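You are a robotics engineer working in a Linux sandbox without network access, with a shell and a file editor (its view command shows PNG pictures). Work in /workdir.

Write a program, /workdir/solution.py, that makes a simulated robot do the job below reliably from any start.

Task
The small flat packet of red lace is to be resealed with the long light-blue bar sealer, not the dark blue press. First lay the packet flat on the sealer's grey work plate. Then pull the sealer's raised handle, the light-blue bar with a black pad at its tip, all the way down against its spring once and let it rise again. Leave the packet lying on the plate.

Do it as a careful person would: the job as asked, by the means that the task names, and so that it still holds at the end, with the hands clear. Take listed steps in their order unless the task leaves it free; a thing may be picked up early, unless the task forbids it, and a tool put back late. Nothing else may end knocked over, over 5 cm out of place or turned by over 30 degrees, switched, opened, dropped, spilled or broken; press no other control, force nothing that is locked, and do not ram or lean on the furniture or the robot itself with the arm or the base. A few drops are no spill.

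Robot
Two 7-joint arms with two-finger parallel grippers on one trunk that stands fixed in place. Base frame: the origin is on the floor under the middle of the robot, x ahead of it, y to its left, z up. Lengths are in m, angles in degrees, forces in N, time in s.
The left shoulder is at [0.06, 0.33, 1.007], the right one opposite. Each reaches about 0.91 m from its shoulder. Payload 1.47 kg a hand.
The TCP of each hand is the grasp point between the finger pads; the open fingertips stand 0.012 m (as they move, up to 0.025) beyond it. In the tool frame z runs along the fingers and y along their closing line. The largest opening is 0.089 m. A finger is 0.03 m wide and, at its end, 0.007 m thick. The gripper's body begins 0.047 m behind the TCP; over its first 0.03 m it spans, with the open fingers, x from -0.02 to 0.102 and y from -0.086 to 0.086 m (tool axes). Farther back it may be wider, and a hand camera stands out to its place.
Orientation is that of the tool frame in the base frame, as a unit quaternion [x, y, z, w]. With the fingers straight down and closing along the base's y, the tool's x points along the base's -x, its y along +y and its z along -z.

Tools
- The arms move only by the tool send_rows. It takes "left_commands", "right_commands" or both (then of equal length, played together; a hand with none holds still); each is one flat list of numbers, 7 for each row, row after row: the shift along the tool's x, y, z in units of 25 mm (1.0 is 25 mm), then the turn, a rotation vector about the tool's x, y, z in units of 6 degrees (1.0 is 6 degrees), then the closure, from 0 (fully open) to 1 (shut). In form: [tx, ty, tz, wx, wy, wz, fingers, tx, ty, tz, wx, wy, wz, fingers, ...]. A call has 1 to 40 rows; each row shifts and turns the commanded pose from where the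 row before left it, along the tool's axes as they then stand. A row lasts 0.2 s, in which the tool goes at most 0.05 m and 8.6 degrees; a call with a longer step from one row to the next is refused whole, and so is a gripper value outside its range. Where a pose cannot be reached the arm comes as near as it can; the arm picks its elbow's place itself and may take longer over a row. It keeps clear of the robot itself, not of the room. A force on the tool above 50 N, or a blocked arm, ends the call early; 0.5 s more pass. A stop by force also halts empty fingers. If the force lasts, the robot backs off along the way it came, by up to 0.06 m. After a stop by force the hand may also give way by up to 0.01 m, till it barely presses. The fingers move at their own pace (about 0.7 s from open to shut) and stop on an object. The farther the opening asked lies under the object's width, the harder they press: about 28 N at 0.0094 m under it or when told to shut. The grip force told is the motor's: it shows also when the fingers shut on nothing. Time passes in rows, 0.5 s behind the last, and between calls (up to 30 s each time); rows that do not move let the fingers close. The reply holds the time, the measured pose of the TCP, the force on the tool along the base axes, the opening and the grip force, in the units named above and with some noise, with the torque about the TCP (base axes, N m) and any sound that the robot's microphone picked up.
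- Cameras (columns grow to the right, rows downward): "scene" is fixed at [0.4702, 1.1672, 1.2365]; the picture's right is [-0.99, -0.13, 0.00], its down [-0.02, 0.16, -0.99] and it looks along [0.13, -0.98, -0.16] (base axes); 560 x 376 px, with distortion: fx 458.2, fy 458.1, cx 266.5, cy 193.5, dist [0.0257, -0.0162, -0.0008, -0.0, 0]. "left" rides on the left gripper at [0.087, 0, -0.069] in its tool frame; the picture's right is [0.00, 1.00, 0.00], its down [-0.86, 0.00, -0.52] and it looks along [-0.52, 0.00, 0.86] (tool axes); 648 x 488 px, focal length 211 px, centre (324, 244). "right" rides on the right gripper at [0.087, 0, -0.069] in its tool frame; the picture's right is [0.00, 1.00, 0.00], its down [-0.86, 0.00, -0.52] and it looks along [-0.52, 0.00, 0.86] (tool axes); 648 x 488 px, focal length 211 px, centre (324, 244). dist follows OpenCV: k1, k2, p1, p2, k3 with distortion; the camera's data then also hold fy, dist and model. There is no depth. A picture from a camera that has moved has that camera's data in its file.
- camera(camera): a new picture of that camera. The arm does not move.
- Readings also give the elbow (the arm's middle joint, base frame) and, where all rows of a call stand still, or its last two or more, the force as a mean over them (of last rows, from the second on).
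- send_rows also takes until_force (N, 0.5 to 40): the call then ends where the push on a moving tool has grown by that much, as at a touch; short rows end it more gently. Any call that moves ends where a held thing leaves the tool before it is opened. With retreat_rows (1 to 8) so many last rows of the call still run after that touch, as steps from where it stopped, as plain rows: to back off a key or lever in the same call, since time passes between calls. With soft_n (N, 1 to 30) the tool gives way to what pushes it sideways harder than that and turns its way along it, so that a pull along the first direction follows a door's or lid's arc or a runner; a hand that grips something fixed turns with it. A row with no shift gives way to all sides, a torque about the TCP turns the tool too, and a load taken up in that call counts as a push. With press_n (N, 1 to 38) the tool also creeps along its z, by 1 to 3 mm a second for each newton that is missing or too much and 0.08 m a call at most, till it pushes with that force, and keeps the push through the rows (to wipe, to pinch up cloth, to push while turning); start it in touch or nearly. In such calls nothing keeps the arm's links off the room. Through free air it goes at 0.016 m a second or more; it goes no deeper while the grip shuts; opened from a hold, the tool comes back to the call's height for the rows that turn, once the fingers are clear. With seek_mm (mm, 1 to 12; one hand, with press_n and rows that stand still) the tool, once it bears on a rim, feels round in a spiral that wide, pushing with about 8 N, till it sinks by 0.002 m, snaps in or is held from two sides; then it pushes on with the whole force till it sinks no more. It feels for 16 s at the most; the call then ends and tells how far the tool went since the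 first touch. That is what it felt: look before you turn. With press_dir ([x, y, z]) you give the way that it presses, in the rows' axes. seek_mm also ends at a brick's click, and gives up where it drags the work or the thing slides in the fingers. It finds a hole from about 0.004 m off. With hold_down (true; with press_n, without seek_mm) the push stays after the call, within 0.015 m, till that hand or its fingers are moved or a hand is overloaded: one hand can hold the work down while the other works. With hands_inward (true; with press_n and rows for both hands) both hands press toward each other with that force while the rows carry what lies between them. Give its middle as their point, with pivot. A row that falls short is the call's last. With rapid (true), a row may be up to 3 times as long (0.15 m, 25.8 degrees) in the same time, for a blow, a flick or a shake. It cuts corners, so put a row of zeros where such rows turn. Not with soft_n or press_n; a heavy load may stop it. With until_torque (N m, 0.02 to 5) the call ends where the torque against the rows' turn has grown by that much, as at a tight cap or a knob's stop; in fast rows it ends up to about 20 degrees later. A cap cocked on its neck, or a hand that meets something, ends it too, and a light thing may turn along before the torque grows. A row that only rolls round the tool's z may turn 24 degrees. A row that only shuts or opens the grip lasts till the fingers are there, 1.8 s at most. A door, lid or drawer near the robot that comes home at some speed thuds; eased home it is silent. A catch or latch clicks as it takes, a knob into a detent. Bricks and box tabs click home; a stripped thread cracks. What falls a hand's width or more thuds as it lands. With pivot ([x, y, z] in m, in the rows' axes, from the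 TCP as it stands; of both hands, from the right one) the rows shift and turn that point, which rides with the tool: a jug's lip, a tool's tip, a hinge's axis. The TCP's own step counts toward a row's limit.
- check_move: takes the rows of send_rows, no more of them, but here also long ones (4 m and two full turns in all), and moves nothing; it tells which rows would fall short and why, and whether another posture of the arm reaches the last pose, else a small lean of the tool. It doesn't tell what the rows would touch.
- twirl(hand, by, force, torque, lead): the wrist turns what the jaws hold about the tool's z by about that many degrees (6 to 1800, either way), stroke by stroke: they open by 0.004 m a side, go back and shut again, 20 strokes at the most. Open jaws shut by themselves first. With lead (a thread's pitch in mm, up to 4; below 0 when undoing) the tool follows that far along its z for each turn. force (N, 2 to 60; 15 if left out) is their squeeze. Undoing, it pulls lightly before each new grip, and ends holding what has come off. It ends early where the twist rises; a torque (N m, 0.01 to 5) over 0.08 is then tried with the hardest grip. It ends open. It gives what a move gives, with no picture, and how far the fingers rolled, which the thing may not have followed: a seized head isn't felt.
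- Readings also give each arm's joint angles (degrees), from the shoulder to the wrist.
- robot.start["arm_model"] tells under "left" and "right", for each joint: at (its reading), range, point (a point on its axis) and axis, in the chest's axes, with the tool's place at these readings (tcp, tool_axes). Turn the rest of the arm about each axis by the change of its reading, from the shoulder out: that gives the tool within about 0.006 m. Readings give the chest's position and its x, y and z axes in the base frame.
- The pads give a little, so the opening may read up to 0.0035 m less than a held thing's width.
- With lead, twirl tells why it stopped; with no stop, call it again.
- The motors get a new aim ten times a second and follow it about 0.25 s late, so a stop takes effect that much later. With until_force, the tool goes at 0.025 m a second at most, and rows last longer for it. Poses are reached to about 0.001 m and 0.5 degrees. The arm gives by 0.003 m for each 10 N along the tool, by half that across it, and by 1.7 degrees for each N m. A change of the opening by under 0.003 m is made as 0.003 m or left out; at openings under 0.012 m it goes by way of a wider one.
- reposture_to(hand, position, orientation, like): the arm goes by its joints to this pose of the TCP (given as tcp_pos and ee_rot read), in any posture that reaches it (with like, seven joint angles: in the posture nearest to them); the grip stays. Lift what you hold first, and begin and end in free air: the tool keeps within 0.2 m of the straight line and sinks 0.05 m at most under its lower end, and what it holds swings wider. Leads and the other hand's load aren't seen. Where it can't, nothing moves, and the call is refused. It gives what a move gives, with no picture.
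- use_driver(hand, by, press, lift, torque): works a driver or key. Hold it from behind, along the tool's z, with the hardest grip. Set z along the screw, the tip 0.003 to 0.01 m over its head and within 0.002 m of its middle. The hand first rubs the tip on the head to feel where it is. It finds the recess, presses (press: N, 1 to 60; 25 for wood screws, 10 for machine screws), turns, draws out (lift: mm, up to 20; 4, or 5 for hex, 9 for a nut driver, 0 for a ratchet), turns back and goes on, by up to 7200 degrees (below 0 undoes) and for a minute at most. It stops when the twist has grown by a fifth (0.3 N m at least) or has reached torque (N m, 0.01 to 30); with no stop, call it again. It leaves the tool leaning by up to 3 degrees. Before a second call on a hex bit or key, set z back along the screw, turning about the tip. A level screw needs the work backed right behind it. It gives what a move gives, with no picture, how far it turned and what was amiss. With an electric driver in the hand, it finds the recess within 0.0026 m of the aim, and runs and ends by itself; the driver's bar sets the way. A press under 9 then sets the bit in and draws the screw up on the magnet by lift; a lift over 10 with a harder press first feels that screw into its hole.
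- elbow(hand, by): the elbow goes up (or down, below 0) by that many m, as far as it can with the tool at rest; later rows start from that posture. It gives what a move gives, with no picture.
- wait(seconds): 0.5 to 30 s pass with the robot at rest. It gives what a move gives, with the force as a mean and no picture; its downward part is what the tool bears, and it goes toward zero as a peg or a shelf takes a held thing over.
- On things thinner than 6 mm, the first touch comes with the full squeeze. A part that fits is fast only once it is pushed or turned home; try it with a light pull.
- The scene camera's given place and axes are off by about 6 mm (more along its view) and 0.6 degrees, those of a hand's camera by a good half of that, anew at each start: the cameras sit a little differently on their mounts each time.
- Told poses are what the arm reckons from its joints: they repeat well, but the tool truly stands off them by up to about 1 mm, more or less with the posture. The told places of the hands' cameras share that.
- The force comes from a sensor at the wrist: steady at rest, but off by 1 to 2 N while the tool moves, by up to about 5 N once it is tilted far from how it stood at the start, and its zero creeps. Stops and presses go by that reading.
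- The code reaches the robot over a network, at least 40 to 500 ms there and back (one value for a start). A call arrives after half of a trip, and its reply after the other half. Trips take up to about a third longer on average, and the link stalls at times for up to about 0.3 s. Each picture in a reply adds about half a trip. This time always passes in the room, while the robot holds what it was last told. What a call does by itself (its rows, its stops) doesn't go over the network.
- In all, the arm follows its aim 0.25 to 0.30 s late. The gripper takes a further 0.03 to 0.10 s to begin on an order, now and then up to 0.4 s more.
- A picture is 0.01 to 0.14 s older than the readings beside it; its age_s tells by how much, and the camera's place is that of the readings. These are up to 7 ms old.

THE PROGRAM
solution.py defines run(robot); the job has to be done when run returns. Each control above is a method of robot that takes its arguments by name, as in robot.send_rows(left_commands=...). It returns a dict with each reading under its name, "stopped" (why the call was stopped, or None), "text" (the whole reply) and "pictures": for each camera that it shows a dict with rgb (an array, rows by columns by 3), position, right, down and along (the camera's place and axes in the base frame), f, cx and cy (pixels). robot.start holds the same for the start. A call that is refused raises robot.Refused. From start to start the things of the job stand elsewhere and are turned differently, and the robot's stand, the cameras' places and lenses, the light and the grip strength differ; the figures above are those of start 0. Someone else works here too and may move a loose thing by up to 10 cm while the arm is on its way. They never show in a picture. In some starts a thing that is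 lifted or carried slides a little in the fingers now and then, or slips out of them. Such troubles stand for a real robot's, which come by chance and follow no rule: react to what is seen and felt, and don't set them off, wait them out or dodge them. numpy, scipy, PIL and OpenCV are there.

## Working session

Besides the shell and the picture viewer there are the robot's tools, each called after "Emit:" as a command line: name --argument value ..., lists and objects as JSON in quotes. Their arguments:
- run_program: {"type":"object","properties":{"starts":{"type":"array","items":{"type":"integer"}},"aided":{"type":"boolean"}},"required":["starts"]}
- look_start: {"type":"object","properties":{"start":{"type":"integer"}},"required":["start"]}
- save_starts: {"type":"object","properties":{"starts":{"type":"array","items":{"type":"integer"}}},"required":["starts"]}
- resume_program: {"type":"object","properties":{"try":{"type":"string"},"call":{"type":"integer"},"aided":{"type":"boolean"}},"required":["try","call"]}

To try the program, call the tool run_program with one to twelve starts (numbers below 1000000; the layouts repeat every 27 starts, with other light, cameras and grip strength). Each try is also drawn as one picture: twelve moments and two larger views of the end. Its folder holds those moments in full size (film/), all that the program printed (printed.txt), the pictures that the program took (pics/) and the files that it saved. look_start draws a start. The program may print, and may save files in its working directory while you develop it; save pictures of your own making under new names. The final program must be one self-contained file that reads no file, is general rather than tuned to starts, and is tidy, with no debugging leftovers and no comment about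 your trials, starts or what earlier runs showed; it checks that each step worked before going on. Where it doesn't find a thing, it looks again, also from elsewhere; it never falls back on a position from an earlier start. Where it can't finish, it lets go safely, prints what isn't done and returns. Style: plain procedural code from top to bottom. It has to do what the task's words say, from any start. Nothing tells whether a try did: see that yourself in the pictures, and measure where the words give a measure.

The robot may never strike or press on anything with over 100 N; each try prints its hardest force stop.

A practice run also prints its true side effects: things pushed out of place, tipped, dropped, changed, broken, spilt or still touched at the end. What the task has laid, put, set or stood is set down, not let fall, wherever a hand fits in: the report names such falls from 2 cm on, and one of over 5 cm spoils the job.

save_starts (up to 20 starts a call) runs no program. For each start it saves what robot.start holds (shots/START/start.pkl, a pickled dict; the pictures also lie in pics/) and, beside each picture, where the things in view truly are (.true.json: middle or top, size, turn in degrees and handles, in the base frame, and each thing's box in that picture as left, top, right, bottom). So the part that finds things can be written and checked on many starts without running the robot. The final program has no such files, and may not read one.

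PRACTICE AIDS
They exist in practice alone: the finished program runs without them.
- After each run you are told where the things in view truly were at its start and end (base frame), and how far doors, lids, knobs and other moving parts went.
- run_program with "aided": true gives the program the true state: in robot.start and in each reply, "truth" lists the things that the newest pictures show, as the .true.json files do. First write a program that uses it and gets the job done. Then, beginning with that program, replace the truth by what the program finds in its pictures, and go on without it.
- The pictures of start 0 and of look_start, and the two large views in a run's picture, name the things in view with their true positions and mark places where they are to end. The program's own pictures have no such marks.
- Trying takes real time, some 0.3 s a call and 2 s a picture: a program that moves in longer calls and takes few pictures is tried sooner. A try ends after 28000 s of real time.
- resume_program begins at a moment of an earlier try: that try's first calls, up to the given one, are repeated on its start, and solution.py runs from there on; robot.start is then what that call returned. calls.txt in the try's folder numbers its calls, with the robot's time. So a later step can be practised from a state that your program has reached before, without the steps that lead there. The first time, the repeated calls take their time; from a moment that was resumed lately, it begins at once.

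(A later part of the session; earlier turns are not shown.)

```bash
cd /workdir && wc -l sol.py && sed -n 1,420p sol.py
```

```text
828 sol.py
"""Lays the packet of lace on the bar sealer's work plate, then works the sealer's handle once.

The left arm does the job, guided by its own camera. A pose is a pair (place, axes) in the base
frame. A box is (x0, x1, y0, y1, z0, z1). The frames of the sealer and the press have x pointing
to their backs, y to the left and z up from the floor.
"""
from itertools import product
from types import SimpleNamespace

import cv2
import numpy as np
from scipy.spatial.transform import Rotation

X, Y, Z = np.eye(3)

# Heights of the bench and of the sealer's work plate.
BENCH, PLATE = 0.86, 0.92

# The sealer. The bar and its pad are given from the hinge, with the bar lying shut.
WORK_PLATE = (-0.095, 0.025, -0.11, 0.11, BENCH, PLATE)
SEALER_BASE = (0.026, 0.104, -0.172, 0.145, BENCH, 0.917)
HOT_STRIP = (0.06, 0.07, -0.11, 0.11, 0.917, 0.919)
HINGE_BLOCK = (0.026, 0.104, -0.173, -0.13, 0.917, 0.961)
TIMER_DIAL = (0.004, 0.026, -0.161, -0.139, 0.889, 0.911)
HINGE = np.array([0.065, -0.135, 0.94])
BAR = (-0.014, 0.014, 0.0, 0.268, -0.014, 0.008)
PAD = (-0.018, 0.018, 0.224, 0.285, 0.008, 0.0265)
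PAD_TOP = np.array([0.0, 0.254, 0.0265])
BAR_RAISED = 18.0
# The wall behind the sealer, the shelf over it and the shelf's brackets.
WALL = [(0.275, 0.5, -1, 1, BENCH, 2), (0.06, 0.5, -1, 1, 1.37, 2), (0.16, 0.5, -1, 1, 1.25, 2)]

# The press: its base and what stands on it, from the anvil and the foil up to the lever.
PRESS_BASE = (-0.055, 0.163, -0.066, 0.066, BENCH, 0.876)
PRESS_PARTS = [(0.035, 0.12, -0.135, -0.07, BENCH, 0.94), (-0.028, 0.054, -0.044, 0.044, 0.876, 0.901),
               (0.07, 0.15, -0.02, 0.02, 0.876, 1.08), (-0.014, 0.034, -0.034, 0.034, 0.955, 0.985),
               (-0.012, 0.035, 0.04, 0.078, 0.961, 0.999), (-0.02, 0.1, 0.02, 0.068, 0.972, 0.988),
               (-0.01, 0.08, -0.02, 0.02, 1.0, 1.062)]
PRESS_LEVER = [(-0.002, 0.11, -0.027, 0.027, 1.06, 1.15), (-0.015, 0.08, -0.016, 0.016, 1.15, 1.35)]

# The packet, the red lace in it and its white back when that is uppermost; x is along its length.
PACKET = (-0.052, 0.052, -0.032, 0.032, 0.0, 0.011)
LACE = (-0.032, 0.032, -0.0285, 0.0285, 0.002, 0.010)
BACK = (-0.05, 0.05, -0.029, 0.029, 0.008, 0.009)

# The hand behind its fingers, in the tool frame: body, camera, camera arm and plug.
HAND = [(-0.025, 0.025, -0.057, 0.057, -0.08, -0.047), (-0.038, 0.038, -0.055, 0.055, -0.15, -0.08),
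        (0.066, 0.104, -0.018, 0.018, -0.1, -0.063), (0.035, 0.07, -0.008, 0.008, -0.13, -0.09),
        (-0.056, -0.03, -0.015, 0.015, -0.128, -0.082)]
SHOULDER = np.array([0.06, 0.33, 1.007])

# Openings of the fingers: widest, around the packet, holding it, shut.
WIDE, AROUND, HOLD, SHUT = 0.089, 0.079, 0.053, 0.0
# Room round the hand: the least that is accepted, and what is plenty.
LEAST_ROOM, AMPLE_ROOM = 0.009, 0.022


class CannotFinish(Exception):
    """Ends the job early; its text says why."""


# ---------------------------------------------------------------- geometry

def turn(axis, degrees):
    return cv2.Rodrigues(np.asarray(axis, float) * np.radians(degrees))[0]


def corners(box):
    return np.array(list(product(box[0:2], box[2:4], box[4:6])), float)


def flat_pose(x, y, yaw, z=0.0):
    return np.array([x, y, z]), turn(Z, yaw)


def out_of(pose, points):
    """Points given in the frame of the pose, in the base frame."""
    return np.asarray(points) @ pose[1].T + pose[0]


def into(pose, points):
    """Points given in the base frame, in the frame of the pose."""
    return (np.asarray(points) - pose[0]) @ pose[1]


def shifted(pose, by):
    return pose[0] + by, pose[1]


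def at_height(pose, z):
    return np.r_[pose[0][:2], z], pose[1]


def degrees_between(one, other):
    return np.degrees(np.linalg.norm(cv2.Rodrigues(one[1].T @ other[1])[0]))


def yaw_of(pose):
    return np.degrees(np.arctan2(pose[1][1, 0], pose[1][0, 0]))


def wrapped(degrees, period=360):
    return (degrees + period / 2) % period - period / 2


def hand_axes(yaw, lean=0.0, roll=0.0):
    """Fingers down and the camera toward yaw; the wrist leans back by lean and left by roll."""
    return turn(Z, yaw) @ turn(X, -roll) @ np.diag([1.0, -1.0, -1.0]) @ turn(Y, lean)


def bar_pose(sealer, angle):
    return out_of(sealer, HINGE), sealer[1] @ turn(X, angle)


def fingertip(width):
    """How far the fingertips stand beyond the TCP; the fingers swing on links."""
    return np.sqrt(0.055 ** 2 - (width / 2 - 0.009) ** 2) - 0.030


def finger_boxes(width):
    half, tip = width / 2, fingertip(width)
    parts = [(0.015, half, half + 0.0075, tip - 0.047, tip),
             (0.010, half, half + 0.0135, tip - 0.047, tip - 0.012),
             (0.015, half, half + 0.028, tip - 0.055, tip - 0.04),
             (0.015, 0.02, half + 0.042, tip - 0.08, tip - 0.055)]
    return [(-x, x, s * y0, s * y1, z0, z1) for x, y0, y1, z0, z1 in parts for s in (1, -1)]


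def lowest_tip(axes):
    """From the TCP to where the shut fingertips touch something level."""
    tips = corners((-0.015, 0.015, -0.007, 0.007, fingertip(SHUT), fingertip(SHUT))) @ axes.T
    return tips[tips[:, 2] < tips[:, 2].min() + 0.001].mean(axis=0)


def steps_along(start, way, step, swing):
    """The poses from start through those of the way, at most step and swing apart."""
    poses = []
    for place, axes in way:
        shift, spin = place - start[0], Rotation.from_matrix(start[1].T @ axes).as_rotvec()
        count = max(np.linalg.norm(shift) / step, np.degrees(np.linalg.norm(spin)) / swing, 1)
        for part in np.linspace(0, 1, int(np.ceil(count)) + 1)[1:]:
            poses.append((start[0] + part * shift, start[1] @ cv2.Rodrigues(part * spin)[0]))
        start = place, axes
    return poses


# ---------------------------------------------------------------- seeing

def ramp(values, low, high):
    return np.clip((values - low) / (high - low), 0, 1)


def pixels(view, points):
    seen = into(view.camera, points)
    return seen[:, :2] / np.maximum(seen[:, 2:], 0.01) * view.focal + view.centre


def on_level(view, spots, z):
    """Where the rays through these pixels meet the height z."""
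    rays = np.c_[(spots - view.centre) / view.focal, np.ones(len(spots))] @ view.camera[1].T
    return view.camera[0] + rays * (z - view.camera[0][2]) / np.minimum(rays[:, 2:], -0.05)


def paint(view, solids):
    """The outline of the solids (pose, box, 1 or 0) in the view; later ones cover earlier ones."""
    canvas = np.zeros(view.shape, np.uint8)
    for pose, box, value in solids:
        outline = cv2.convexHull(np.int32(np.round(16 * pixels(view, out_of(pose, corners(box))))))
        cv2.fillConvexPoly(canvas, outline, value, cv2.LINE_8, 4)
    return canvas


def overlap(view, colour, solids):
    """Pixels of the outline that have the colour (+1), less those that do not (-1)."""
    mask = paint(view, solids)
    return cv2.mean(colour, mask)[0] * cv2.countNonZero(mask)


def agreement(view, colour, solids, least=0.5):
    """The share of the visible outline that has the colour; 0 if less than the least share is visible."""
    inside = colour[paint(view, solids) > 0]
    seen = np.count_nonzero(inside)
    return np.count_nonzero(inside > 0) / seen if seen > max(least * len(inside), 50) else 0.0


def climb(score, guess, steps, rounds=5):
    """Improves the guess by ever smaller steps; gives it back with its score."""
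    guess, steps = np.array(guess, float), np.diag(steps)
    best = score(guess)
    for _ in range(rounds):
        before = None
        while before != best:
            before = best
            for step in (*steps, *-steps):
                while (value := score(guess + step)) > best:
                    guess, best = guess + step, value
        steps = steps / 2
    return guess, best


def plain_view(picture, mount_error):
    axes = np.c_[picture["right"], picture["down"], picture["along"]]
    return SimpleNamespace(camera=(picture["position"] + axes @ mount_error, axes),
                           shape=picture["rgb"].shape[:2], focal=picture["f"],
                           centre=np.array([picture["cx"], picture["cy"]]) - 0.5)


def find_mount_error(pictures, hand, width):
    """How far the camera sits off its told place, from the open fingers in its pictures.

    The hand's pose is that of the last picture.
    """
    fingers = [(hand, box, 1) for box in finger_boxes(width)[:4]]
    light = np.max([cv2.GaussianBlur(np.float32(p["rgb"].max(axis=2)), (0, 0), 0.7) for p in pictures], axis=0)
    told = plain_view(pictures[-1], np.zeros(3))
    black = np.percentile(light[paint(told, fingers) > 0], 35)
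    dark = np.float32(1 - 2 * ramp(light, 1.3 * black, 2.7 * black))
    dark[int(pixels(told, out_of(hand, [[0.015, 0, -0.023]]))[0, 1]):] = 0
    return climb(lambda error: overlap(plain_view(pictures[-1], error), dark, fingers),
                 np.zeros(3), [0.002, 0.002, 0.004])[0]


def find_colour_gains(pictures):
    """Gains for red, green and blue that take out the colour cast, judged by the bench's wood."""
    rgb = np.concatenate([cv2.blur(p["rgb"], (5, 5)).reshape(-1, 3) for p in pictures]) + 1.0
    red, blue = rgb[:, 0] / rgb[:, 1], rgb[:, 2] / rgb[:, 1]
    wood = (red > 1.05) & (red < 1.35) & (blue > 0.58) & (blue < 0.82) & (rgb[:, 1] > 60)
    if wood.mean() < 0.02:
        return np.ones(3, np.float32)
    return np.float32([1.19 / np.median(red[wood]), 1, 0.71 / np.median(blue[wood])])


def make_view(job, picture, hand, width):
    """A picture as colour maps: 1 for the colour, -1 for others, 0 where the hand is in the way."""
    view = plain_view(picture, job.mount_error)
    fingers = paint(view, [(hand, box, 1) for box in finger_boxes(width)])
    view.free = np.float32(1 - cv2.dilate(fingers, np.ones((5, 5))))
    view.free[int(pixels(view, out_of(hand, [[0.022, 0, -0.047]]))[0, 1]):] = 0
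    view.rgb = cv2.GaussianBlur(np.float32(picture["rgb"]), (0, 0), 0.7) * job.gains + 4
    red, blue = view.rgb[..., 0] / view.rgb[..., 1], view.rgb[..., 2] / view.rgb[..., 1]
    view.blue = view.free * (2 * ramp(red, 1.05, 0.75) * ramp(blue, 0.85, 1.05) - 1)
    view.navy = view.free * (2 * ramp(blue, 0.95, 1.2) * ramp(red, 0.72, 0.8) * ramp(red, 1.2, 1.1) - 1)
    view.red = view.free * (2 * ramp(red, 1.35, 1.95) * ramp(blue, 0.7, 0.8) - 1)
    view.grey = view.free * (2 * ramp(blue, 0.78, 0.9) * ramp(red, 0.8, 0.9) * ramp(red, 1.16, 1.06) - 1)
    return view


def white_maps(view):
    """Colour maps of what is grey and brighter than the picture as a whole, from bright light to shadow."""
    light = view.rgb[..., 2] / np.median(view.rgb[..., 2])
    return [np.minimum(view.grey, view.free * (2 * ramp(light, 0.95 * level, 1.05 * level) - 1))
            for level in (2.0, 1.75, 1.55, 1.35, 1.15, 0.95)]


def look(job):
    picture = job.robot.camera(camera="left")["pictures"]["left"]
    return make_view(job, picture, hand_pose(job), job.reply["left_width"])


def patches(colour, least):
    """The pixels of each connected patch of the colour, largest first."""
    mask = cv2.morphologyEx(np.uint8(colour > 0), cv2.MORPH_OPEN, np.ones((3, 3)))
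    _, labels, stats, _ = cv2.connectedComponentsWithStats(mask)
    order = 1 + np.argsort(-stats[1:, cv2.CC_STAT_AREA])
    return [np.argwhere(labels == i)[:, ::-1] for i in order if stats[i, cv2.CC_STAT_AREA] >= least]


def sealer_solids(pose, angle=BAR_RAISED):
    bar = bar_pose(pose, angle)
    return [(pose, SEALER_BASE, 1), (pose, HOT_STRIP, 0), (pose, WORK_PLATE, 0), (pose, TIMER_DIAL, 0),
            (pose, HINGE_BLOCK, 1), (bar, BAR, 1), (bar, PAD, 0)]


def press_solids(pose):
    return [(pose, PRESS_BASE, 1)] + [(pose, box, 0) for box in PRESS_PARTS]


def fit_appliance(views, colour, solids, guesses):
    """The pose at which the solids best cover the colour in the views, or None if none does."""
    def score(x):
        return sum(overlap(view, getattr(view, colour), solids(flat_pose(*x))) for view in views)

    if not guesses:
        return None
    rough = max((climb(score, guess, [0.02, 0.02, 6], 2) for guess in guesses), key=lambda fit: fit[1])[0]
    pose = flat_pose(*climb(score, rough, [0.006, 0.006, 2], 4)[0])
    return pose if agreement(views[-1], getattr(views[-1], colour), solids(pose)) > 0.7 else None


def find_sealer(views):
    guesses = []
    for spots in patches(views[-1].blue, 400)[:2]:
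        points = on_level(views[-1], spots, 0.94)[:, :2]
        along = np.linalg.eigh(np.cov(points.T))[1][:, 1]
        for side in (90, -90):
            yaw = np.degrees(np.arctan2(along[1], along[0])) + side
            guesses.append([*(points.mean(axis=0) - (turn(Z, yaw) @ [0.065, -0.03, 0])[:2]), yaw])
    return fit_appliance(views, "blue", sealer_solids, guesses)


def find_press(views, sealer):
    guesses = []
    for spots in patches(views[-1].navy, 400)[:3]:
        for z in (0.88, 0.98):
            middle = np.median(on_level(views[-1], spots, z), axis=0) - sealer[1] @ [0.06, 0, 0]
            guesses.append([*middle[:2], yaw_of(sealer)])
    return fit_appliance(views, "navy", press_solids, guesses)


def pale_ends(view, pose):
    """How much of the packet's paler end stands out from the lace as white, from 0 to 1."""
    def colours(xs):
        points = out_of(pose, list(product(xs, np.linspace(-0.022, 0.022, 9), [0.002])))
        spots = np.int32(np.round(pixels(view, points)))
        return view.rgb[spots[:, 1].clip(0, view.shape[0] - 1), spots[:, 0].clip(0, view.shape[1] - 1)]

    lace = np.median(colours([-0.015, 0.015])[:, 1])
    ends = [colours([side * 0.042, side * 0.047]) for side in (1, -1)]
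    return max(np.mean((end[:, 1] > 1.8 * lace) & (end[:, 2] > 0.82 * end[:, 1])) for end in ends)


def fit_patch(view, colour, spots, box, z):
    """Two poses at height z, a quarter turn apart, for the box to explain a patch; with how well they do."""
    def score(x):
        return overlap(view, colour, [(flat_pose(*x, z), box, 1)])

    near = np.zeros(view.shape, np.uint8)
    near[spots[:, 1], spots[:, 0]] = 1
    colour = np.where(cv2.dilate(near, np.ones((5, 5))), colour, -np.abs(colour))
    (x, y), _, yaw = cv2.minAreaRect(np.float32(on_level(view, spots, z + 0.008)[:, :2]))
    fits = [climb(score, [x, y, yaw + side], [0.004, 0.004, 4]) for side in (0, 90)]
    return [(flat_pose(*found, z), best / colour[colour > 0].sum()) for found, best in fits]


def beyond_plate(job, point):
    """How far the point is outside the plate and the sealer's base behind it; below 0 inside."""
    x, y, _ = into(job.sealer, point)
    return max(WORK_PLATE[0] - x, x - SEALER_BASE[1], WORK_PLATE[2] - y, y - WORK_PLATE[3])


def flat_fits(job, view, colour, box):
    """All ways in which the box, flat on the bench or the plate, explains a patch of the colour."""
    size = (box[1] - box[0]) * (box[3] - box[2])
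    fits = []
    for spots, z in product(patches(colour, 120)[:12], (BENCH, PLATE)):
        outside = beyond_plate(job, on_level(view, spots, PLATE + 0.008).mean(axis=0))
        area = cv2.contourArea(cv2.convexHull(np.float32(on_level(view, spots, z + 0.008)[:, :2])))
        if 0.4 * size < area < 1.65 * size and (outside > -0.005 if z == BENCH else outside < 0.012):
            fits += [(pose, fit) for pose, fit in fit_patch(view, colour, spots, box, z) if fit > 0.8]
    return fits


def find_packet(job, view):
    """The pose of the packet lying flat on the bench or the plate, or None.

    Near where the fingers last let it go, it may also have fallen on its face.
    """
    fits = [(pose, fit + 0.05 * pale) for pose, fit in flat_fits(job, view, view.red, LACE)
            if (pale := pale_ends(view, pose)) > 0.5]
    if not fits and job.let_go_at is not None:
        fits = [(pose, fit) for white in white_maps(view) for pose, fit in flat_fits(job, view, white, BACK)
                if fit > 0.93 and agreement(view, white, [(pose, BACK, 1)]) > 0.93
                and np.linalg.norm(pose[0][:2] - job.let_go_at[:2]) < 0.2
                and np.linalg.norm(into(job.press, pose[0])[:2]) > PRESS_BASE[3]]
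    return max(fits, key=lambda fit: fit[1])[0] if fits else None


def still_shows(view, packet):
    """Whether the packet, either side up, fills what the fingers leave in sight of its place."""
    faces = [(view.red, LACE)] + [(white, BACK) for white in white_maps(view)]
    return any(agreement(view, colour, [(packet, box, 1)], least=0.1) > 0.8 for colour, box in faces)


# ---------------------------------------------------------------- moving

def hand_pose(job, hand="left"):
    return np.array(job.reply[hand + "_tcp_pos"]), Rotation.from_quat(job.reply[hand + "_ee_rot"]).as_matrix()


def rows_through(start, poses, width):
    rows = []
    for place, axes in poses:
        spin = Rotation.from_matrix(start[1].T @ axes).as_rotvec(degrees=True)
        rows += [*into(start, place) / 0.025, *spin / 6, 1 - width / WIDE]
        start = place, axes
    return [float(number) for number in rows]


def move(job, way, width, step=0.025, rest=1, **options):
    """Takes the hand through the poses of the way; says whether it got there without a stop."""
    poses = steps_along(job.aim, way, step, np.clip(300 * step, 2, 8)) + [way[-1]] * rest
    for first in range(0, len(poses), 40):
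        part = poses[first:first + 40]
        job.reply = job.robot.send_rows(left_commands=rows_through(job.aim, part, width), **options)
        job.aim, job.width = part[-1], width
        if job.reply["stopped"]:
            job.aim = hand_pose(job)
            return False
    return True


def feel(job, pose, force=3):
    """Goes slowly toward the pose; says whether the hand touched something on the way."""
    return not move(job, [pose], job.width, step=0.005, rest=0, until_force=force)


def set_fingers(job, width):
    if width != job.width:
        move(job, [job.aim], width, rest=0)


def wrist_of(pose):
    """About where the wrist joint is, with the elbow up."""
    behind = out_of(pose, [0, 0, -0.247])
    inward = np.cross(pose[1][:, 2], np.cross((SHOULDER - behind) * [1, 1, 0], pose[1][:, 2]))
    return behind + 0.076 * inward / np.linalg.norm(inward)


def hand_balls(boxes):
    """Points all over the boxes and the hand, then balls along the wrist: rows of x, y, z, radius."""
```

```bash
cd /workdir && sed -n 421,900p sol.py
```

```text
    balls = []
    for box in boxes + HAND:
        grid = [np.linspace(a, b, 2 + int(abs(b - a) / 0.025)) for a, b in zip(box[0::2], box[1::2])]
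        balls += product(*grid, [0.0])
    return np.array(balls + [(0, 0, z, 0.048) for z in (-0.17, -0.21, -0.25)])


def list_obstacles(sealer, press):
    """The appliances, wall and shelf as arrays: middles, axes, half sizes and heights."""
    solids = [(pose, box) for pose, box, _ in sealer_solids(sealer)] + [(sealer, box) for box in WALL]
    if press is not None:
        solids += [(pose, box) for pose, box, _ in press_solids(press)] + [(press, box) for box in PRESS_LEVER]
    return (np.array([out_of(pose, corners(box).mean(axis=0)) for pose, box in solids]),
            np.array([pose[1] for pose, _ in solids]),
            np.array([np.ptp(corners(box), axis=0) / 2 for _, box in solids]),
            np.array([out_of(pose, corners(box))[:, 2].max() for pose, box in solids]))


def room(job, way, balls, above=BENCH):
    """Pose by pose along the way, how far the hand is from the obstacles that rise over a height."""
    poses = [way[0]] + steps_along(way[0], way[1:], 0.02, 12)
    points = np.array([np.r_[out_of(pose, balls[:, :3]), [wrist_of(pose)]] for pose in poses])
    radii = np.r_[balls[:, 3], 0.08]
    least = np.full(len(poses), AMPLE_ROOM)
    for middle, axes, half, top in zip(*job.obstacles):
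        if top > above + 0.002:
            beyond = np.maximum(np.abs((points - middle) @ axes) - half, 0)
            least = np.minimum(least, (np.sqrt(np.einsum("...i,...i", beyond, beyond)) - radii).min(axis=1))
    return least


def within_span(way):
    return all(0.15 < np.linalg.norm(wrist_of(pose) - SHOULDER) < 0.642 for pose in way)


def in_reach(job, way):
    rows = rows_through(job.aim, steps_along(job.aim, way, 0.3, 60), job.width)
    return "fall short" not in job.robot.check_move(left_commands=rows)["text"]


def route(job, goal, width):
    """The roomiest of the usual ways to the goal and its least room, or None if all are too tight."""
    def exits(pose):
        front = out_of(job.sealer, [-0.13, *into(job.sealer, pose[0])[1:]]), pose[1]
        high = max(pose[0][2], 1.07)
        return [[], [at_height(pose, high)], [at_height(front, high)], [front, at_height(front, high)]]

    balls = hand_balls(finger_boxes(width))
    best, least = None, np.inf
    for leave, enter in sorted(product(exits(job.aim), exits(goal)), key=lambda pair: len(pair[0] + pair[1])):
        way = leave + enter[::-1] + [goal]
        rooms = room(job, [job.aim] + way, balls)
        tightness = np.sum((AMPLE_ROOM - rooms) ** 2)
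        if tightness < 0.8 * least and within_span(way[:-1]) and rooms.min() > min(LEAST_ROOM / 2, rooms[0] - 0.001):
            best, least = (way, rooms.min()), tightness
        if least == 0:
            break
    return best


def travel(job, goal):
    """Takes the empty hand to the goal through free air; says whether it is there."""
    found = route(job, goal, job.width)
    if found is None or not move(job, found[0], job.width, step=0.025 if found[1] >= AMPLE_ROOM else 0.012):
        return False
    job.aim = hand_pose(job)
    return np.linalg.norm(job.aim[0] - goal[0]) < 0.006


def choose(job, options, room_of, width):
    """The best plan among (cost, plan) that has room and is in reach; a plan is a list of poses."""
    options = [(cost + 0.2 * degrees_between(job.aim, plan[0]), plan) for cost, plan in options]
    rated = []
    for cost, plan in sorted(options, key=lambda option: option[0]):
        if within_span(plan) and (clear := room_of(plan)) >= LEAST_ROOM:
            rated.append((cost + 6000 * (AMPLE_ROOM - clear), plan))
        if sum(rating <= cost for rating, _ in rated) >= 8:
            break
    for _, plan in sorted(rated, key=lambda option: option[0])[:20]:
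        found = route(job, plan[0], width)
        if found and in_reach(job, found[0] + plan[1:]):
            return plan
    return None


# ---------------------------------------------------------------- finding the appliances

def lookout(job, x, y, z, lean=30):
    """A pose for looking down, at a place in the sealer's frame."""
    return out_of(job.sealer, [x, y, z]), hand_axes(yaw_of(job.sealer), lean)


def make_ready(job):
    """Takes the right hand out of the way, turns the left camera ahead and calibrates it."""
    robot = job.robot
    first, first_hand = job.reply["pictures"]["left"], hand_pose(job)
    right = hand_pose(job, "right")
    if right[0][1] > -0.28:
        aside = np.array([min(right[0][0], 0.3), -0.3, max(right[0][2], 1.22)]), right[1]
        job.reply = robot.send_rows(right_commands=rows_through(right, steps_along(right, [aside], 0.03, 8), WIDE))
    home = np.array([0.31, 0.36, 1.2]), hand_axes(0, 25)
    job.reply = robot.reposture_to(hand="left", position=list(home[0]), like=[0, -60, 0, 130, 0, 80, 0],
                                   orientation=list(Rotation.from_matrix(home[1]).as_quat()))
    job.aim = hand_pose(job)
    move(job, [home], WIDE)
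    picture, width = robot.camera(camera="left")["pictures"]["left"], job.reply["left_width"]
    job.mount_error = find_mount_error([first, picture], hand_pose(job), width)
    job.gains = find_colour_gains([first, picture])
    return make_view(job, first, first_hand, width), make_view(job, picture, hand_pose(job), width)


def find_appliances(job, first_view, view):
    """Finds the sealer and the press. Views from opposite sides cancel the camera's tilt error."""
    job.sealer = find_sealer([view, first_view])
    for y, yaw in ((0.36, 0), (0.55, 20), (0.2, -20), (0.6, 50)):
        if job.sealer is None:
            move(job, [(np.array([0.33, y, 1.2]), hand_axes(yaw, 45))], WIDE)
            job.sealer = find_sealer([look(job)])
    if job.sealer is None:
        raise CannotFinish("the light-blue sealer is nowhere to be seen")
    job.obstacles = list_obstacles(job.sealer, None)
    for y, z in ((-0.21, 1.16), (-0.17, 1.22), (-0.24, 1.12)):
        if travel(job, lookout(job, -0.13, y, z)):
            view = look(job)
            job.sealer = find_sealer([first_view, view]) or job.sealer
            job.press = find_press([first_view, view], job.sealer)
            if job.press is not None:
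                job.obstacles = list_obstacles(job.sealer, job.press)
                return
    raise CannotFinish("the press, which the arm has to keep clear of, is nowhere to be seen")


# ---------------------------------------------------------------- laying the packet

def search_packet(job):
    """Looks for the packet from above: first near where the hand is, then from other places."""
    spots = [(-0.13, -0.21, 1.16), (-0.13, -0.05, 1.12)]
    spots.sort(key=lambda spot: abs(spot[1] - into(job.sealer, job.aim[0])[1]))
    spots += [(-0.17, -0.2, 1.1, 10), (0.04, -0.24, 1.1), (-0.15, 0.08, 1.16, 15), (-0.15, -0.34, 1.14, 15)]
    for spot in spots:
        if travel(job, lookout(job, *spot)):
            set_fingers(job, WIDE)
            packet = find_packet(job, look(job))
            if packet is not None:
                return packet
    raise CannotFinish("the packet is nowhere to be seen")


def lies_on_plate(job, packet):
    low, high = (pick(into(job.sealer, out_of(packet, corners(PACKET))), axis=0) for pick in (np.min, np.max))
    return (abs(packet[0][2] - PLATE) < 0.002 and low[0] > WORK_PLATE[0] - 0.002 and high[0] < WORK_PLATE[1] + 0.015
            and low[1] > WORK_PLATE[2] and high[1] < WORK_PLATE[3])


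def open_spot(job):
    """The middle of the bare bench in front of the gap between the sealer and the press."""
    gap = (out_of(job.sealer, [0, SEALER_BASE[2], BENCH]) + out_of(job.press, [0, PRESS_BASE[3], BENCH])) / 2
    return gap + job.sealer[1] @ [-0.11, 0.012, 0]


def holding_pose(middle, yaw, lean):
    """The hand holding a packet by its long sides, the fingertips just over its underside."""
    axes = hand_axes(yaw, lean)
    tip = axes @ [0, 0, fingertip(HOLD)]
    return middle - tip + Z * (0.001 + 0.015 * np.sin(np.radians(lean))), axes


def plan_carry(job, packet):
    """Poses to take the packet to the plate: over it, holding it, on the way, set down. Or None."""
    height, sealer_yaw = packet[0][2], yaw_of(job.sealer)
    options = []
    for side, lean, y in product((0, 180), (0, 9, 18, 30), (0.0, -0.02, -0.04)):
        yaw = sealer_yaw + wrapped(yaw_of(packet) + side - sealer_yaw)
        if abs(yaw - sealer_yaw) > 105:
            continue
        hold = holding_pose(packet[0], yaw, lean)
        down = holding_pose(out_of(job.sealer, [-0.026, y, PLATE]), sealer_yaw, lean)
        over = shifted(down, Z * 0.018)
        cost = 2 * lean + 0.2 * abs(yaw - sealer_yaw) - 800 * y
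        options.append((cost + 30, [shifted(hold, Z * 0.05), hold, at_height(hold, over[0][2]), over, down]))
        if height == BENCH:
            low = [shifted(hold, Z * 0.036), holding_pose(open_spot(job) + Z * 0.036, yaw, lean),
                   at_height(holding_pose(open_spot(job), sealer_yaw, lean), over[0][2])]
            options.append((cost, [shifted(hold, Z * 0.05), hold, *low, over, down]))
    empty = hand_balls(finger_boxes(AROUND))

    def room_of(plan):
        held = np.c_[into(plan[1], out_of(packet, corners(PACKET))), np.zeros(8)]
        held = np.r_[held, hand_balls(finger_boxes(HOLD + 0.005))]
        return min(room(job, plan[:3], empty, height).min() - 0.003, room(job, plan[2:-1], held).min(),
                   room(job, plan[-2:], empty, PLATE).min())

    return choose(job, options, room_of, AROUND)


def plan_slide(job, packet):
    """Poses for one fingertip stroke that slides the packet toward the open spot. Or None."""
    spot, start = into(job.sealer, open_spot(job)), into(job.sealer, packet[0])
    if packet[0][2] != BENCH or np.linalg.norm(spot - start) < 0.015:
        return None
    tracks = [(0, [start, spot])]
    if start[0] > spot[0] + 0.06:
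        lane = spot[1] - 0.012
        own_lane = start[1] + np.clip(lane - start[1], -0.008, 0.008)
        tracks = [(cost, [start, [start[0] - 0.01, y, BENCH], [spot[0] + 0.04, y, BENCH], spot])
                  for cost, y in ((0, lane), (3, lane - 0.015), (3, lane + 0.015), (20, own_lane))]
    offsets = [packet[1] @ [x, y, 0] for x, y in product((0, -0.02, 0.02), (0, -0.016, 0.016))]
    options = []
    for track_cost, track in tracks:
        track = out_of(job.sealer, track)
        lengths = np.r_[0, np.cumsum(np.linalg.norm(np.diff(track, axis=0), axis=1))]
        marks = np.unique(np.minimum(lengths, 0.19))
        track = np.transpose([np.interp(marks, lengths, values) for values in track.T]) + Z * PACKET[5]
        for yaw, lean, roll in product((0, -30, 30), (15, 0, 30, 45), (0, 10, 20, 30, -15, -30)):
            axes = hand_axes(yaw_of(job.sealer) + yaw, lean, roll)
            cost = track_cost + 0.3 * abs(yaw) + 0.3 * abs(lean - 15) + 0.5 * abs(roll)
            for offset in offsets:
                stroke = [(point, axes) for point in track + offset - lowest_tip(axes)]
                options.append((cost + 900 * np.linalg.norm(offset), [shifted(stroke[0], Z * 0.06)] + stroke))
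    balls = hand_balls(finger_boxes(SHUT))
    return choose(job, options, lambda plan: room(job, plan, balls, BENCH + 0.02).min(), SHUT)


def close_in(job, planner, packet, plan):
    """Goes over the packet and plans anew from a close look, until the plan begins where the hand is.

    If that look gives no new plan, the old one holds as long as the packet still shows at its place.
    """
    for _ in range(4):
        if not travel(job, plan[0]):
            return None
        view = look(job)
        seen = find_packet(job, view)
        better = seen and planner(job, seen)
        if better is None:
            return plan if still_shows(view, packet) else None
        packet, plan = seen, better
        if np.linalg.norm(job.aim[0] - plan[0][0]) < 0.03 and degrees_between(job.aim, plan[0]) < 20:
            return plan if travel(job, plan[0]) else None
    return None


def slide(job, plan):
    """Sets the shut fingertips on the packet and draws it along, slowly so that it follows.

    A packet that leans on the plate's edge is drawn off it; the fingertips follow it down.
    """
    if feel(job, shifted(plan[1], -Z * 0.008)):
        press = dict(press_n=6, press_dir=list(-plan[1][1][2]), hold_down=True)
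        stroke, last = steps_along(plan[1], plan[2:], 0.0025, 8), plan[1]
        for first in range(0, len(stroke), 16):
            part = [last] * (2 if first else 8) + stroke[first:first + 16]
            job.reply = job.robot.send_rows(left_commands=rows_through(last, part, SHUT), **press)
            last = part[-1]
            if job.reply["stopped"] or np.hypot(*job.reply["left_ft_force"][:2]) > 9:
                break
    job.aim = hand_pose(job)
    move(job, [at_height(job.aim, plan[0][0][2] + 0.005)], SHUT, step=0.012)
    job.aim = hand_pose(job)


def holding(job):
    return job.reply["left_width"] < 0.068 and job.reply["left_gripper_force"] > 2


def grip(job):
    """Closes the fingers gently and waits until they have settled; says whether they hold something."""
    set_fingers(job, HOLD)
    for _ in range(6):
        before, job.reply = job.reply, job.robot.wait(seconds=0.5)
        if (abs(job.reply["left_gripper_force"] - before["left_gripper_force"]) < 1.5
                and abs(job.reply["left_width"] - before["left_width"]) < 0.001):
            break
    return holding(job)


def set_down(job, lowest):
    """Lowers the hand until the packet rests, opens the fingers and lifts them clear."""
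    if holding(job):
        feel(job, at_height(job.aim, lowest - 0.006))
    set_fingers(job, AROUND)
    job.let_go_at = job.aim[0]
    move(job, [shifted(job.aim, Z * 0.05)], AROUND, step=0.012)


def carry(job, plan):
    """Takes the packet to the plate by the plan, unless the fingers meet something on the way down."""
    if feel(job, plan[1]):
        move(job, [plan[0]], AROUND, step=0.012)
    elif grip(job) and move(job, plan[2:-1], HOLD, step=0.015):
        set_down(job, plan[-1][0][2])
    else:
        set_down(job, plan[1][0][2])


def lay_packet(job):
    """Goes on until a look from above shows the packet flat on the plate.

    A packet with no room round it is first slid into the open. A method that did not move the
    packet gives way to the other one.
    """
    methods = [(plan_carry, carry, AROUND), (plan_slide, slide, SHUT)]
    before, last = None, None
    for _ in range(14):
        packet = search_packet(job)
        if lies_on_plate(job, packet):
            return packet
        stalled = before is not None and np.linalg.norm(packet[0] - before[0]) < 0.012
        for planner, act, width in methods[::-1] if stalled and last is carry else methods:
            plan = planner(job, packet)
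            if plan is not None:
                break
        else:
            raise CannotFinish("the hand cannot get at the packet")
        set_fingers(job, width)
        plan = close_in(job, planner, packet, plan)
        if plan is not None:
            act(job, plan)
        before, last = packet, act
    raise CannotFinish("the packet would not come to lie on the plate")


# ---------------------------------------------------------------- working the handle

def on_pad(job, angle, axes):
    """The pose with the shut fingertips on the middle of the pad, the bar at this angle."""
    return out_of(bar_pose(job.sealer, angle), PAD_TOP) - lowest_tip(axes), axes


def bar_angle(job):
    """The angle of the bar as told by the fingertips on its pad."""
    place, axes = hand_pose(job)
    rise = place[2] + lowest_tip(axes)[2] - HINGE[2]
    return np.degrees(np.arcsin(rise / np.linalg.norm(PAD_TOP)) - np.arctan2(PAD_TOP[2], PAD_TOP[1]))


def go_over_handle(job):
    """Takes the shut fingers over the pad, leaning so that the whole stroke is in reach."""
    set_fingers(job, SHUT)
    for lean in (25, 35, 45):
        axes = hand_axes(yaw_of(job.sealer), lean)
        arc = [on_pad(job, angle, axes) for angle in (BAR_RAISED + 9, BAR_RAISED, 12, 6, 0)]
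        found = within_span(arc) and route(job, arc[0], SHUT)
        if found and in_reach(job, found[0] + arc) and travel(job, arc[0]):
            return arc
    raise CannotFinish("the hand cannot get at the sealer's handle")


def pull_handle(job, arc):
    """Takes the handle down along its arc to the stop and lets it up; says whether it met the stop."""
    axes = arc[0][1]
    move(job, [on_pad(job, BAR_RAISED + 1, axes)], SHUT, step=0.008)
    angle, stuck = bar_angle(job), 0
    for _ in range(30):
        # The arm gives under the spring, so each step is counted from where the hand truly is.
        step = 3.0 if angle > 4.5 and not stuck else 0.8
        onward = shifted(job.aim, on_pad(job, angle - step, axes)[0] - hand_pose(job)[0])
        free = move(job, [onward], SHUT, step=0.0015 * step)
        before, angle = angle, bar_angle(job)
        stuck = stuck + 1 if before - angle < 0.25 * step else 0
        too_hard = not free or np.linalg.norm(job.reply["left_ft_force"]) > 46
        if too_hard or stuck >= (2 if angle < 1 else 5) or angle < -3:
            break
    lowest = min(before, angle)
    move(job, [pose for pose in arc[::-1] if pose[0][2] >= job.aim[0][2]], SHUT, step=0.008)
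    return -2 < lowest < 1


def handle_is_up(job, view):
    angles = np.arange(0, BAR_RAISED + 4)
    scores = [overlap(view, view.blue, sealer_solids(job.sealer, angle)) for angle in angles]
    return angles[np.argmax(scores)] > BAR_RAISED - 4


def withdraw(job):
    """Sets down whatever is held, lifts the hand clear and opens the fingers."""
    if job.width == HOLD:
        set_down(job, holding_pose(Z * BENCH, 0, 0)[0][2])
    if job.obstacles is not None and travel(job, lookout(job, -0.13, -0.05, 1.12)):
        set_fingers(job, WIDE)


def run(robot):
    job = SimpleNamespace(robot=robot, reply=robot.start, aim=None, width=WIDE, obstacles=None, let_go_at=None)
    left_to_do = "laying the packet on the plate, pulling the handle down and letting it rise"
    try:
        find_appliances(job, *make_ready(job))
        for _ in range(2):
            packet = lay_packet(job)
            arc = go_over_handle(job)
            view = look(job)
            if agreement(view, view.red, [(packet, LACE, 1)]) > 0.6:
                break
        left_to_do = "pulling the handle down and letting it rise"
        if not pull_handle(job, arc):
            raise CannotFinish("the handle was not felt to reach its stop")
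        withdraw(job)
        if not handle_is_up(job, look(job)):
            raise CannotFinish("the handle has not risen again")
        left_to_do = "leaving the packet on the plate"
        lay_packet(job)
        print("Done: the packet lies on the plate; the handle went down once and is up again.")
    except (CannotFinish, robot.Refused) as trouble:
        print(f"Not done: {left_to_do} ({trouble}).")
        try:
            withdraw(job)
        except robot.Refused as refusal:
            print(f"The hand could not be withdrawn ({refusal}).")
```

```bash
cd /workdir && cat dbg.txt; echo ------; cat drop2.txt; echo -----; cat S.py; cat L.sh; ls runs | tail -20
```

```text
# ======== debug wrapper
import time as _time
_G=globals(); _S={}
def _truth(r):
    for t in r.get('truth') or []:
        _S.setdefault('T',{})[t['name']]=t
def _wrap(name,show):
    f=_G[name]
    def g(*a,**k):
        t=_time.process_time(); r=f(*a,**k)
        try: print('  %s[%.1fs]'%(name,_time.process_time()-t),show(r,*a))
        except Exception as e: print('  %s ?'%name,repr(e))
        return r
    _G[name]=g
def _frame():
    T=_S['T'];j=T['sealer jaw'];b=T['impulse sealer bar']
    if 'F' not in _S:
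        d=np.array(b['handles'][0][:2])-np.array(b['pivot'][:2]);_S['F']=flat_pose(*j['top'][:2],np.degrees(np.arctan2(d[1],d[0]))-90)
    return _S['F']
def _r(x,n=3): return np.round(x,n).tolist()
def _pk(r,job,view):
    s='None' if r is None else 'at %s yaw %.0f'%(_r(into(job.sealer,r[0])),wrapped(yaw_of(r)-yaw_of(job.sealer),180))
    if 'T' in _S:
        t=_S['T']['lace pack']
        if r is None or t['tilt']>2: s+=' TRUE %s tilt %s yaw %s'%(_r(into(job.sealer,t['centre'])),t['tilt'],t['yaw'])
        if r is not None: s+=' err %s %.1f'%(_r((r[0]-t['centre']+[0,0,.0055])*1000,0),wrapped(yaw_of(r)-t['yaw']-90,180))
    return s
def _ap(r,off):
    if r is None or 'T' not in _S: return r and (_r(r[0]),round(yaw_of(r),1))
    F=_frame();return 'err %s %.1f'%(_r((into(F,r[0])-[0,off,0])*1000,1),yaw_of(r)-yaw_of(F))
def _plan(r,job,*a):
    if r is None: return None
    A=job.sealer[1].T@r[1][1]
    return 'yaw %.0f lean %.0f roll %.0f'%(yaw_of((0,A)),np.degrees(np.arcsin(A[2,0])),np.degrees(np.arcsin(-A[2,1]))),[_r(into(job.sealer,p[0])) for p in r[1:]]
_wrap('find_packet',_pk);_wrap('find_sealer',lambda r,*a:_ap(r,0));_wrap('find_press',lambda r,*a:_ap(r,-.415))
_wrap('find_mount_error',lambda r,*a:_r(r*1000,1));_wrap('plan_carry',_plan);_wrap('plan_slide',_plan)
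for _n in ('travel','in_reach','pull_handle','handle_is_up','grip'): _wrap(_n,lambda r,*a:r)
class _Robot:
    def __init__(s,r): s._r=r;s.start=r.start;s.Refused=r.Refused;_truth(r.start)
    def __getattr__(s,n):
        f=getattr(s._r,n)
        def g(**k):
            r=f(**k);_truth(r)
            if n=='check_move' and 'short' in r['text']: print('   check:',r['text'][:200])
            if 'left_tcp_pos' in r and n!='check_move':
                b=_S.get('T',{}).get('impulse sealer bar',{}).get('now')
                print('t %.1f %s n=%d %s p %s F %s w %.4f g %.0f q %s'%(r['t'],n,len(k.get('left_commands',[]))//7,[x for x in k if 'force' in x or x=='press_n'] or '',r['left_tcp_pos'],r['left_ft_force'],r['left_width'],r['left_gripper_force'],[int(x) for x in r['left_joint angles']]),('bar %s'%b if b else ''),('STOP '+r['stopped'][:110]) if r['stopped'] else '',[l for l in r['text'].split('\n') if 'sound' in l or 'heard' in l] or '')
            return r
        return g
_run=run
def run(robot):
    import sys,io,contextlib
    with open('log.txt','w') as f, contextlib.redirect_stdout(f):
        _run(_Robot(robot))
    L=open('log.txt').read().split('\n');print([l for l in L if 'one:' in l])
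------

_carry=carry;_n=[0]
def carry(job,plan):
    if _n[0]: return _carry(job,plan)
    if feel(job, plan[1]) or not grip(job): return set_down(job,plan[1][0][2])
    _n[0]=1
    x=_S['T']['sealer jaw']['top'][0]
    v,dy=min(_CASES.items(),key=lambda c:abs(c[0]-x))[1]
    lean=np.degrees(np.arcsin(plan[1][1][2,0]))
    p=at_height(holding_pose(out_of(job.sealer,[-.07,v,0]),yaw_of(job.sealer)+dy,abs(lean)),plan[-2][0][2])
    move(job,plan[2:-2]+[p],HOLD,step=0.015)
    set_fingers(job,AROUND);job.let_go_at=job.aim[0];move(job,[shifted(job.aim,Z*.05)],AROUND)
_CASES={.468:(-.135,-45),.532:(-.145,-75),.495:(-.14,25),.555:(-.13,-85),.712:(-.152,50)}
-----
import sys,glob,re
for d in sorted(glob.glob('runs/%s_*'%sys.argv[1])):
    L=open(d+'/log.txt').read().split('\n');out=[]
    for l in L:
        l=l.strip()
        if l.startswith('find_sealer'): se=l.split('] ',1)[1][4:]
        if l.startswith('find_press'): out.append('S%s P%s'%(se,l.split('] ',1)[1][4:]))
        if l.startswith('find_packet'):
            m=re.search(r'err \[(.*)\] (.*)',l)
            if not m or max(abs(float(x)) for x in m[1].split(','))>5 or abs(float(m[2]))>3 or 'TRUE' in l: out.append('<'+l.split('] ',1)[1]+'>')
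            else: out.append('.')
        if l.startswith('plan_') and 'None' not in l: out.append(l[5]+re.search(r"'(.*)'",l)[1].replace('yaw ','').replace(' lean ','/').replace(' roll ','/'))
        if 'False' in l or 'Not done' in l: out.append('!'+l)
        if 'heard' in l: out.append('SOUND@'+l.split()[1]+l[l.index('heard')+6:-2])
        if 'STOP' in l and 'as much as' not in l: out.append('STOP@'+l.split()[1]+l[l.index('STOP')+4:][:90])
    F=[float(re.search(r'F \[.*?, .*?, (.*?)\]',l)[1]) for l in L if ' bar ' in l]
    print(d[5:],' '.join(out).replace(', ',','),'bar F',F[1:2],max(F,default=0))
#!/bin/bash
# short log of a run: L.sh [run dir]
d=${1:-$(ls -d runs/* | tail -1)}
grep -v -e 'in_reach.*True' -e 'travel.*True' $d/log.txt | sed -e 's/ q \[[^]]*\]//' -e 's/\[0\.[0-9]s\]//' -e 's/send_rows//' -e "s/\['until_force'\]/UF/" -e 's/, /,/g' | cut -c1-220
020_start42
020_start45
020_start46
020_start48
020_start50
020_start51
020_start52
020_start53
021_start54
021_start56
021_start57
021_start59
021_start63
021_start64
021_start68
022_start0
022_start22
022_start24
022_start4
022_start7
```

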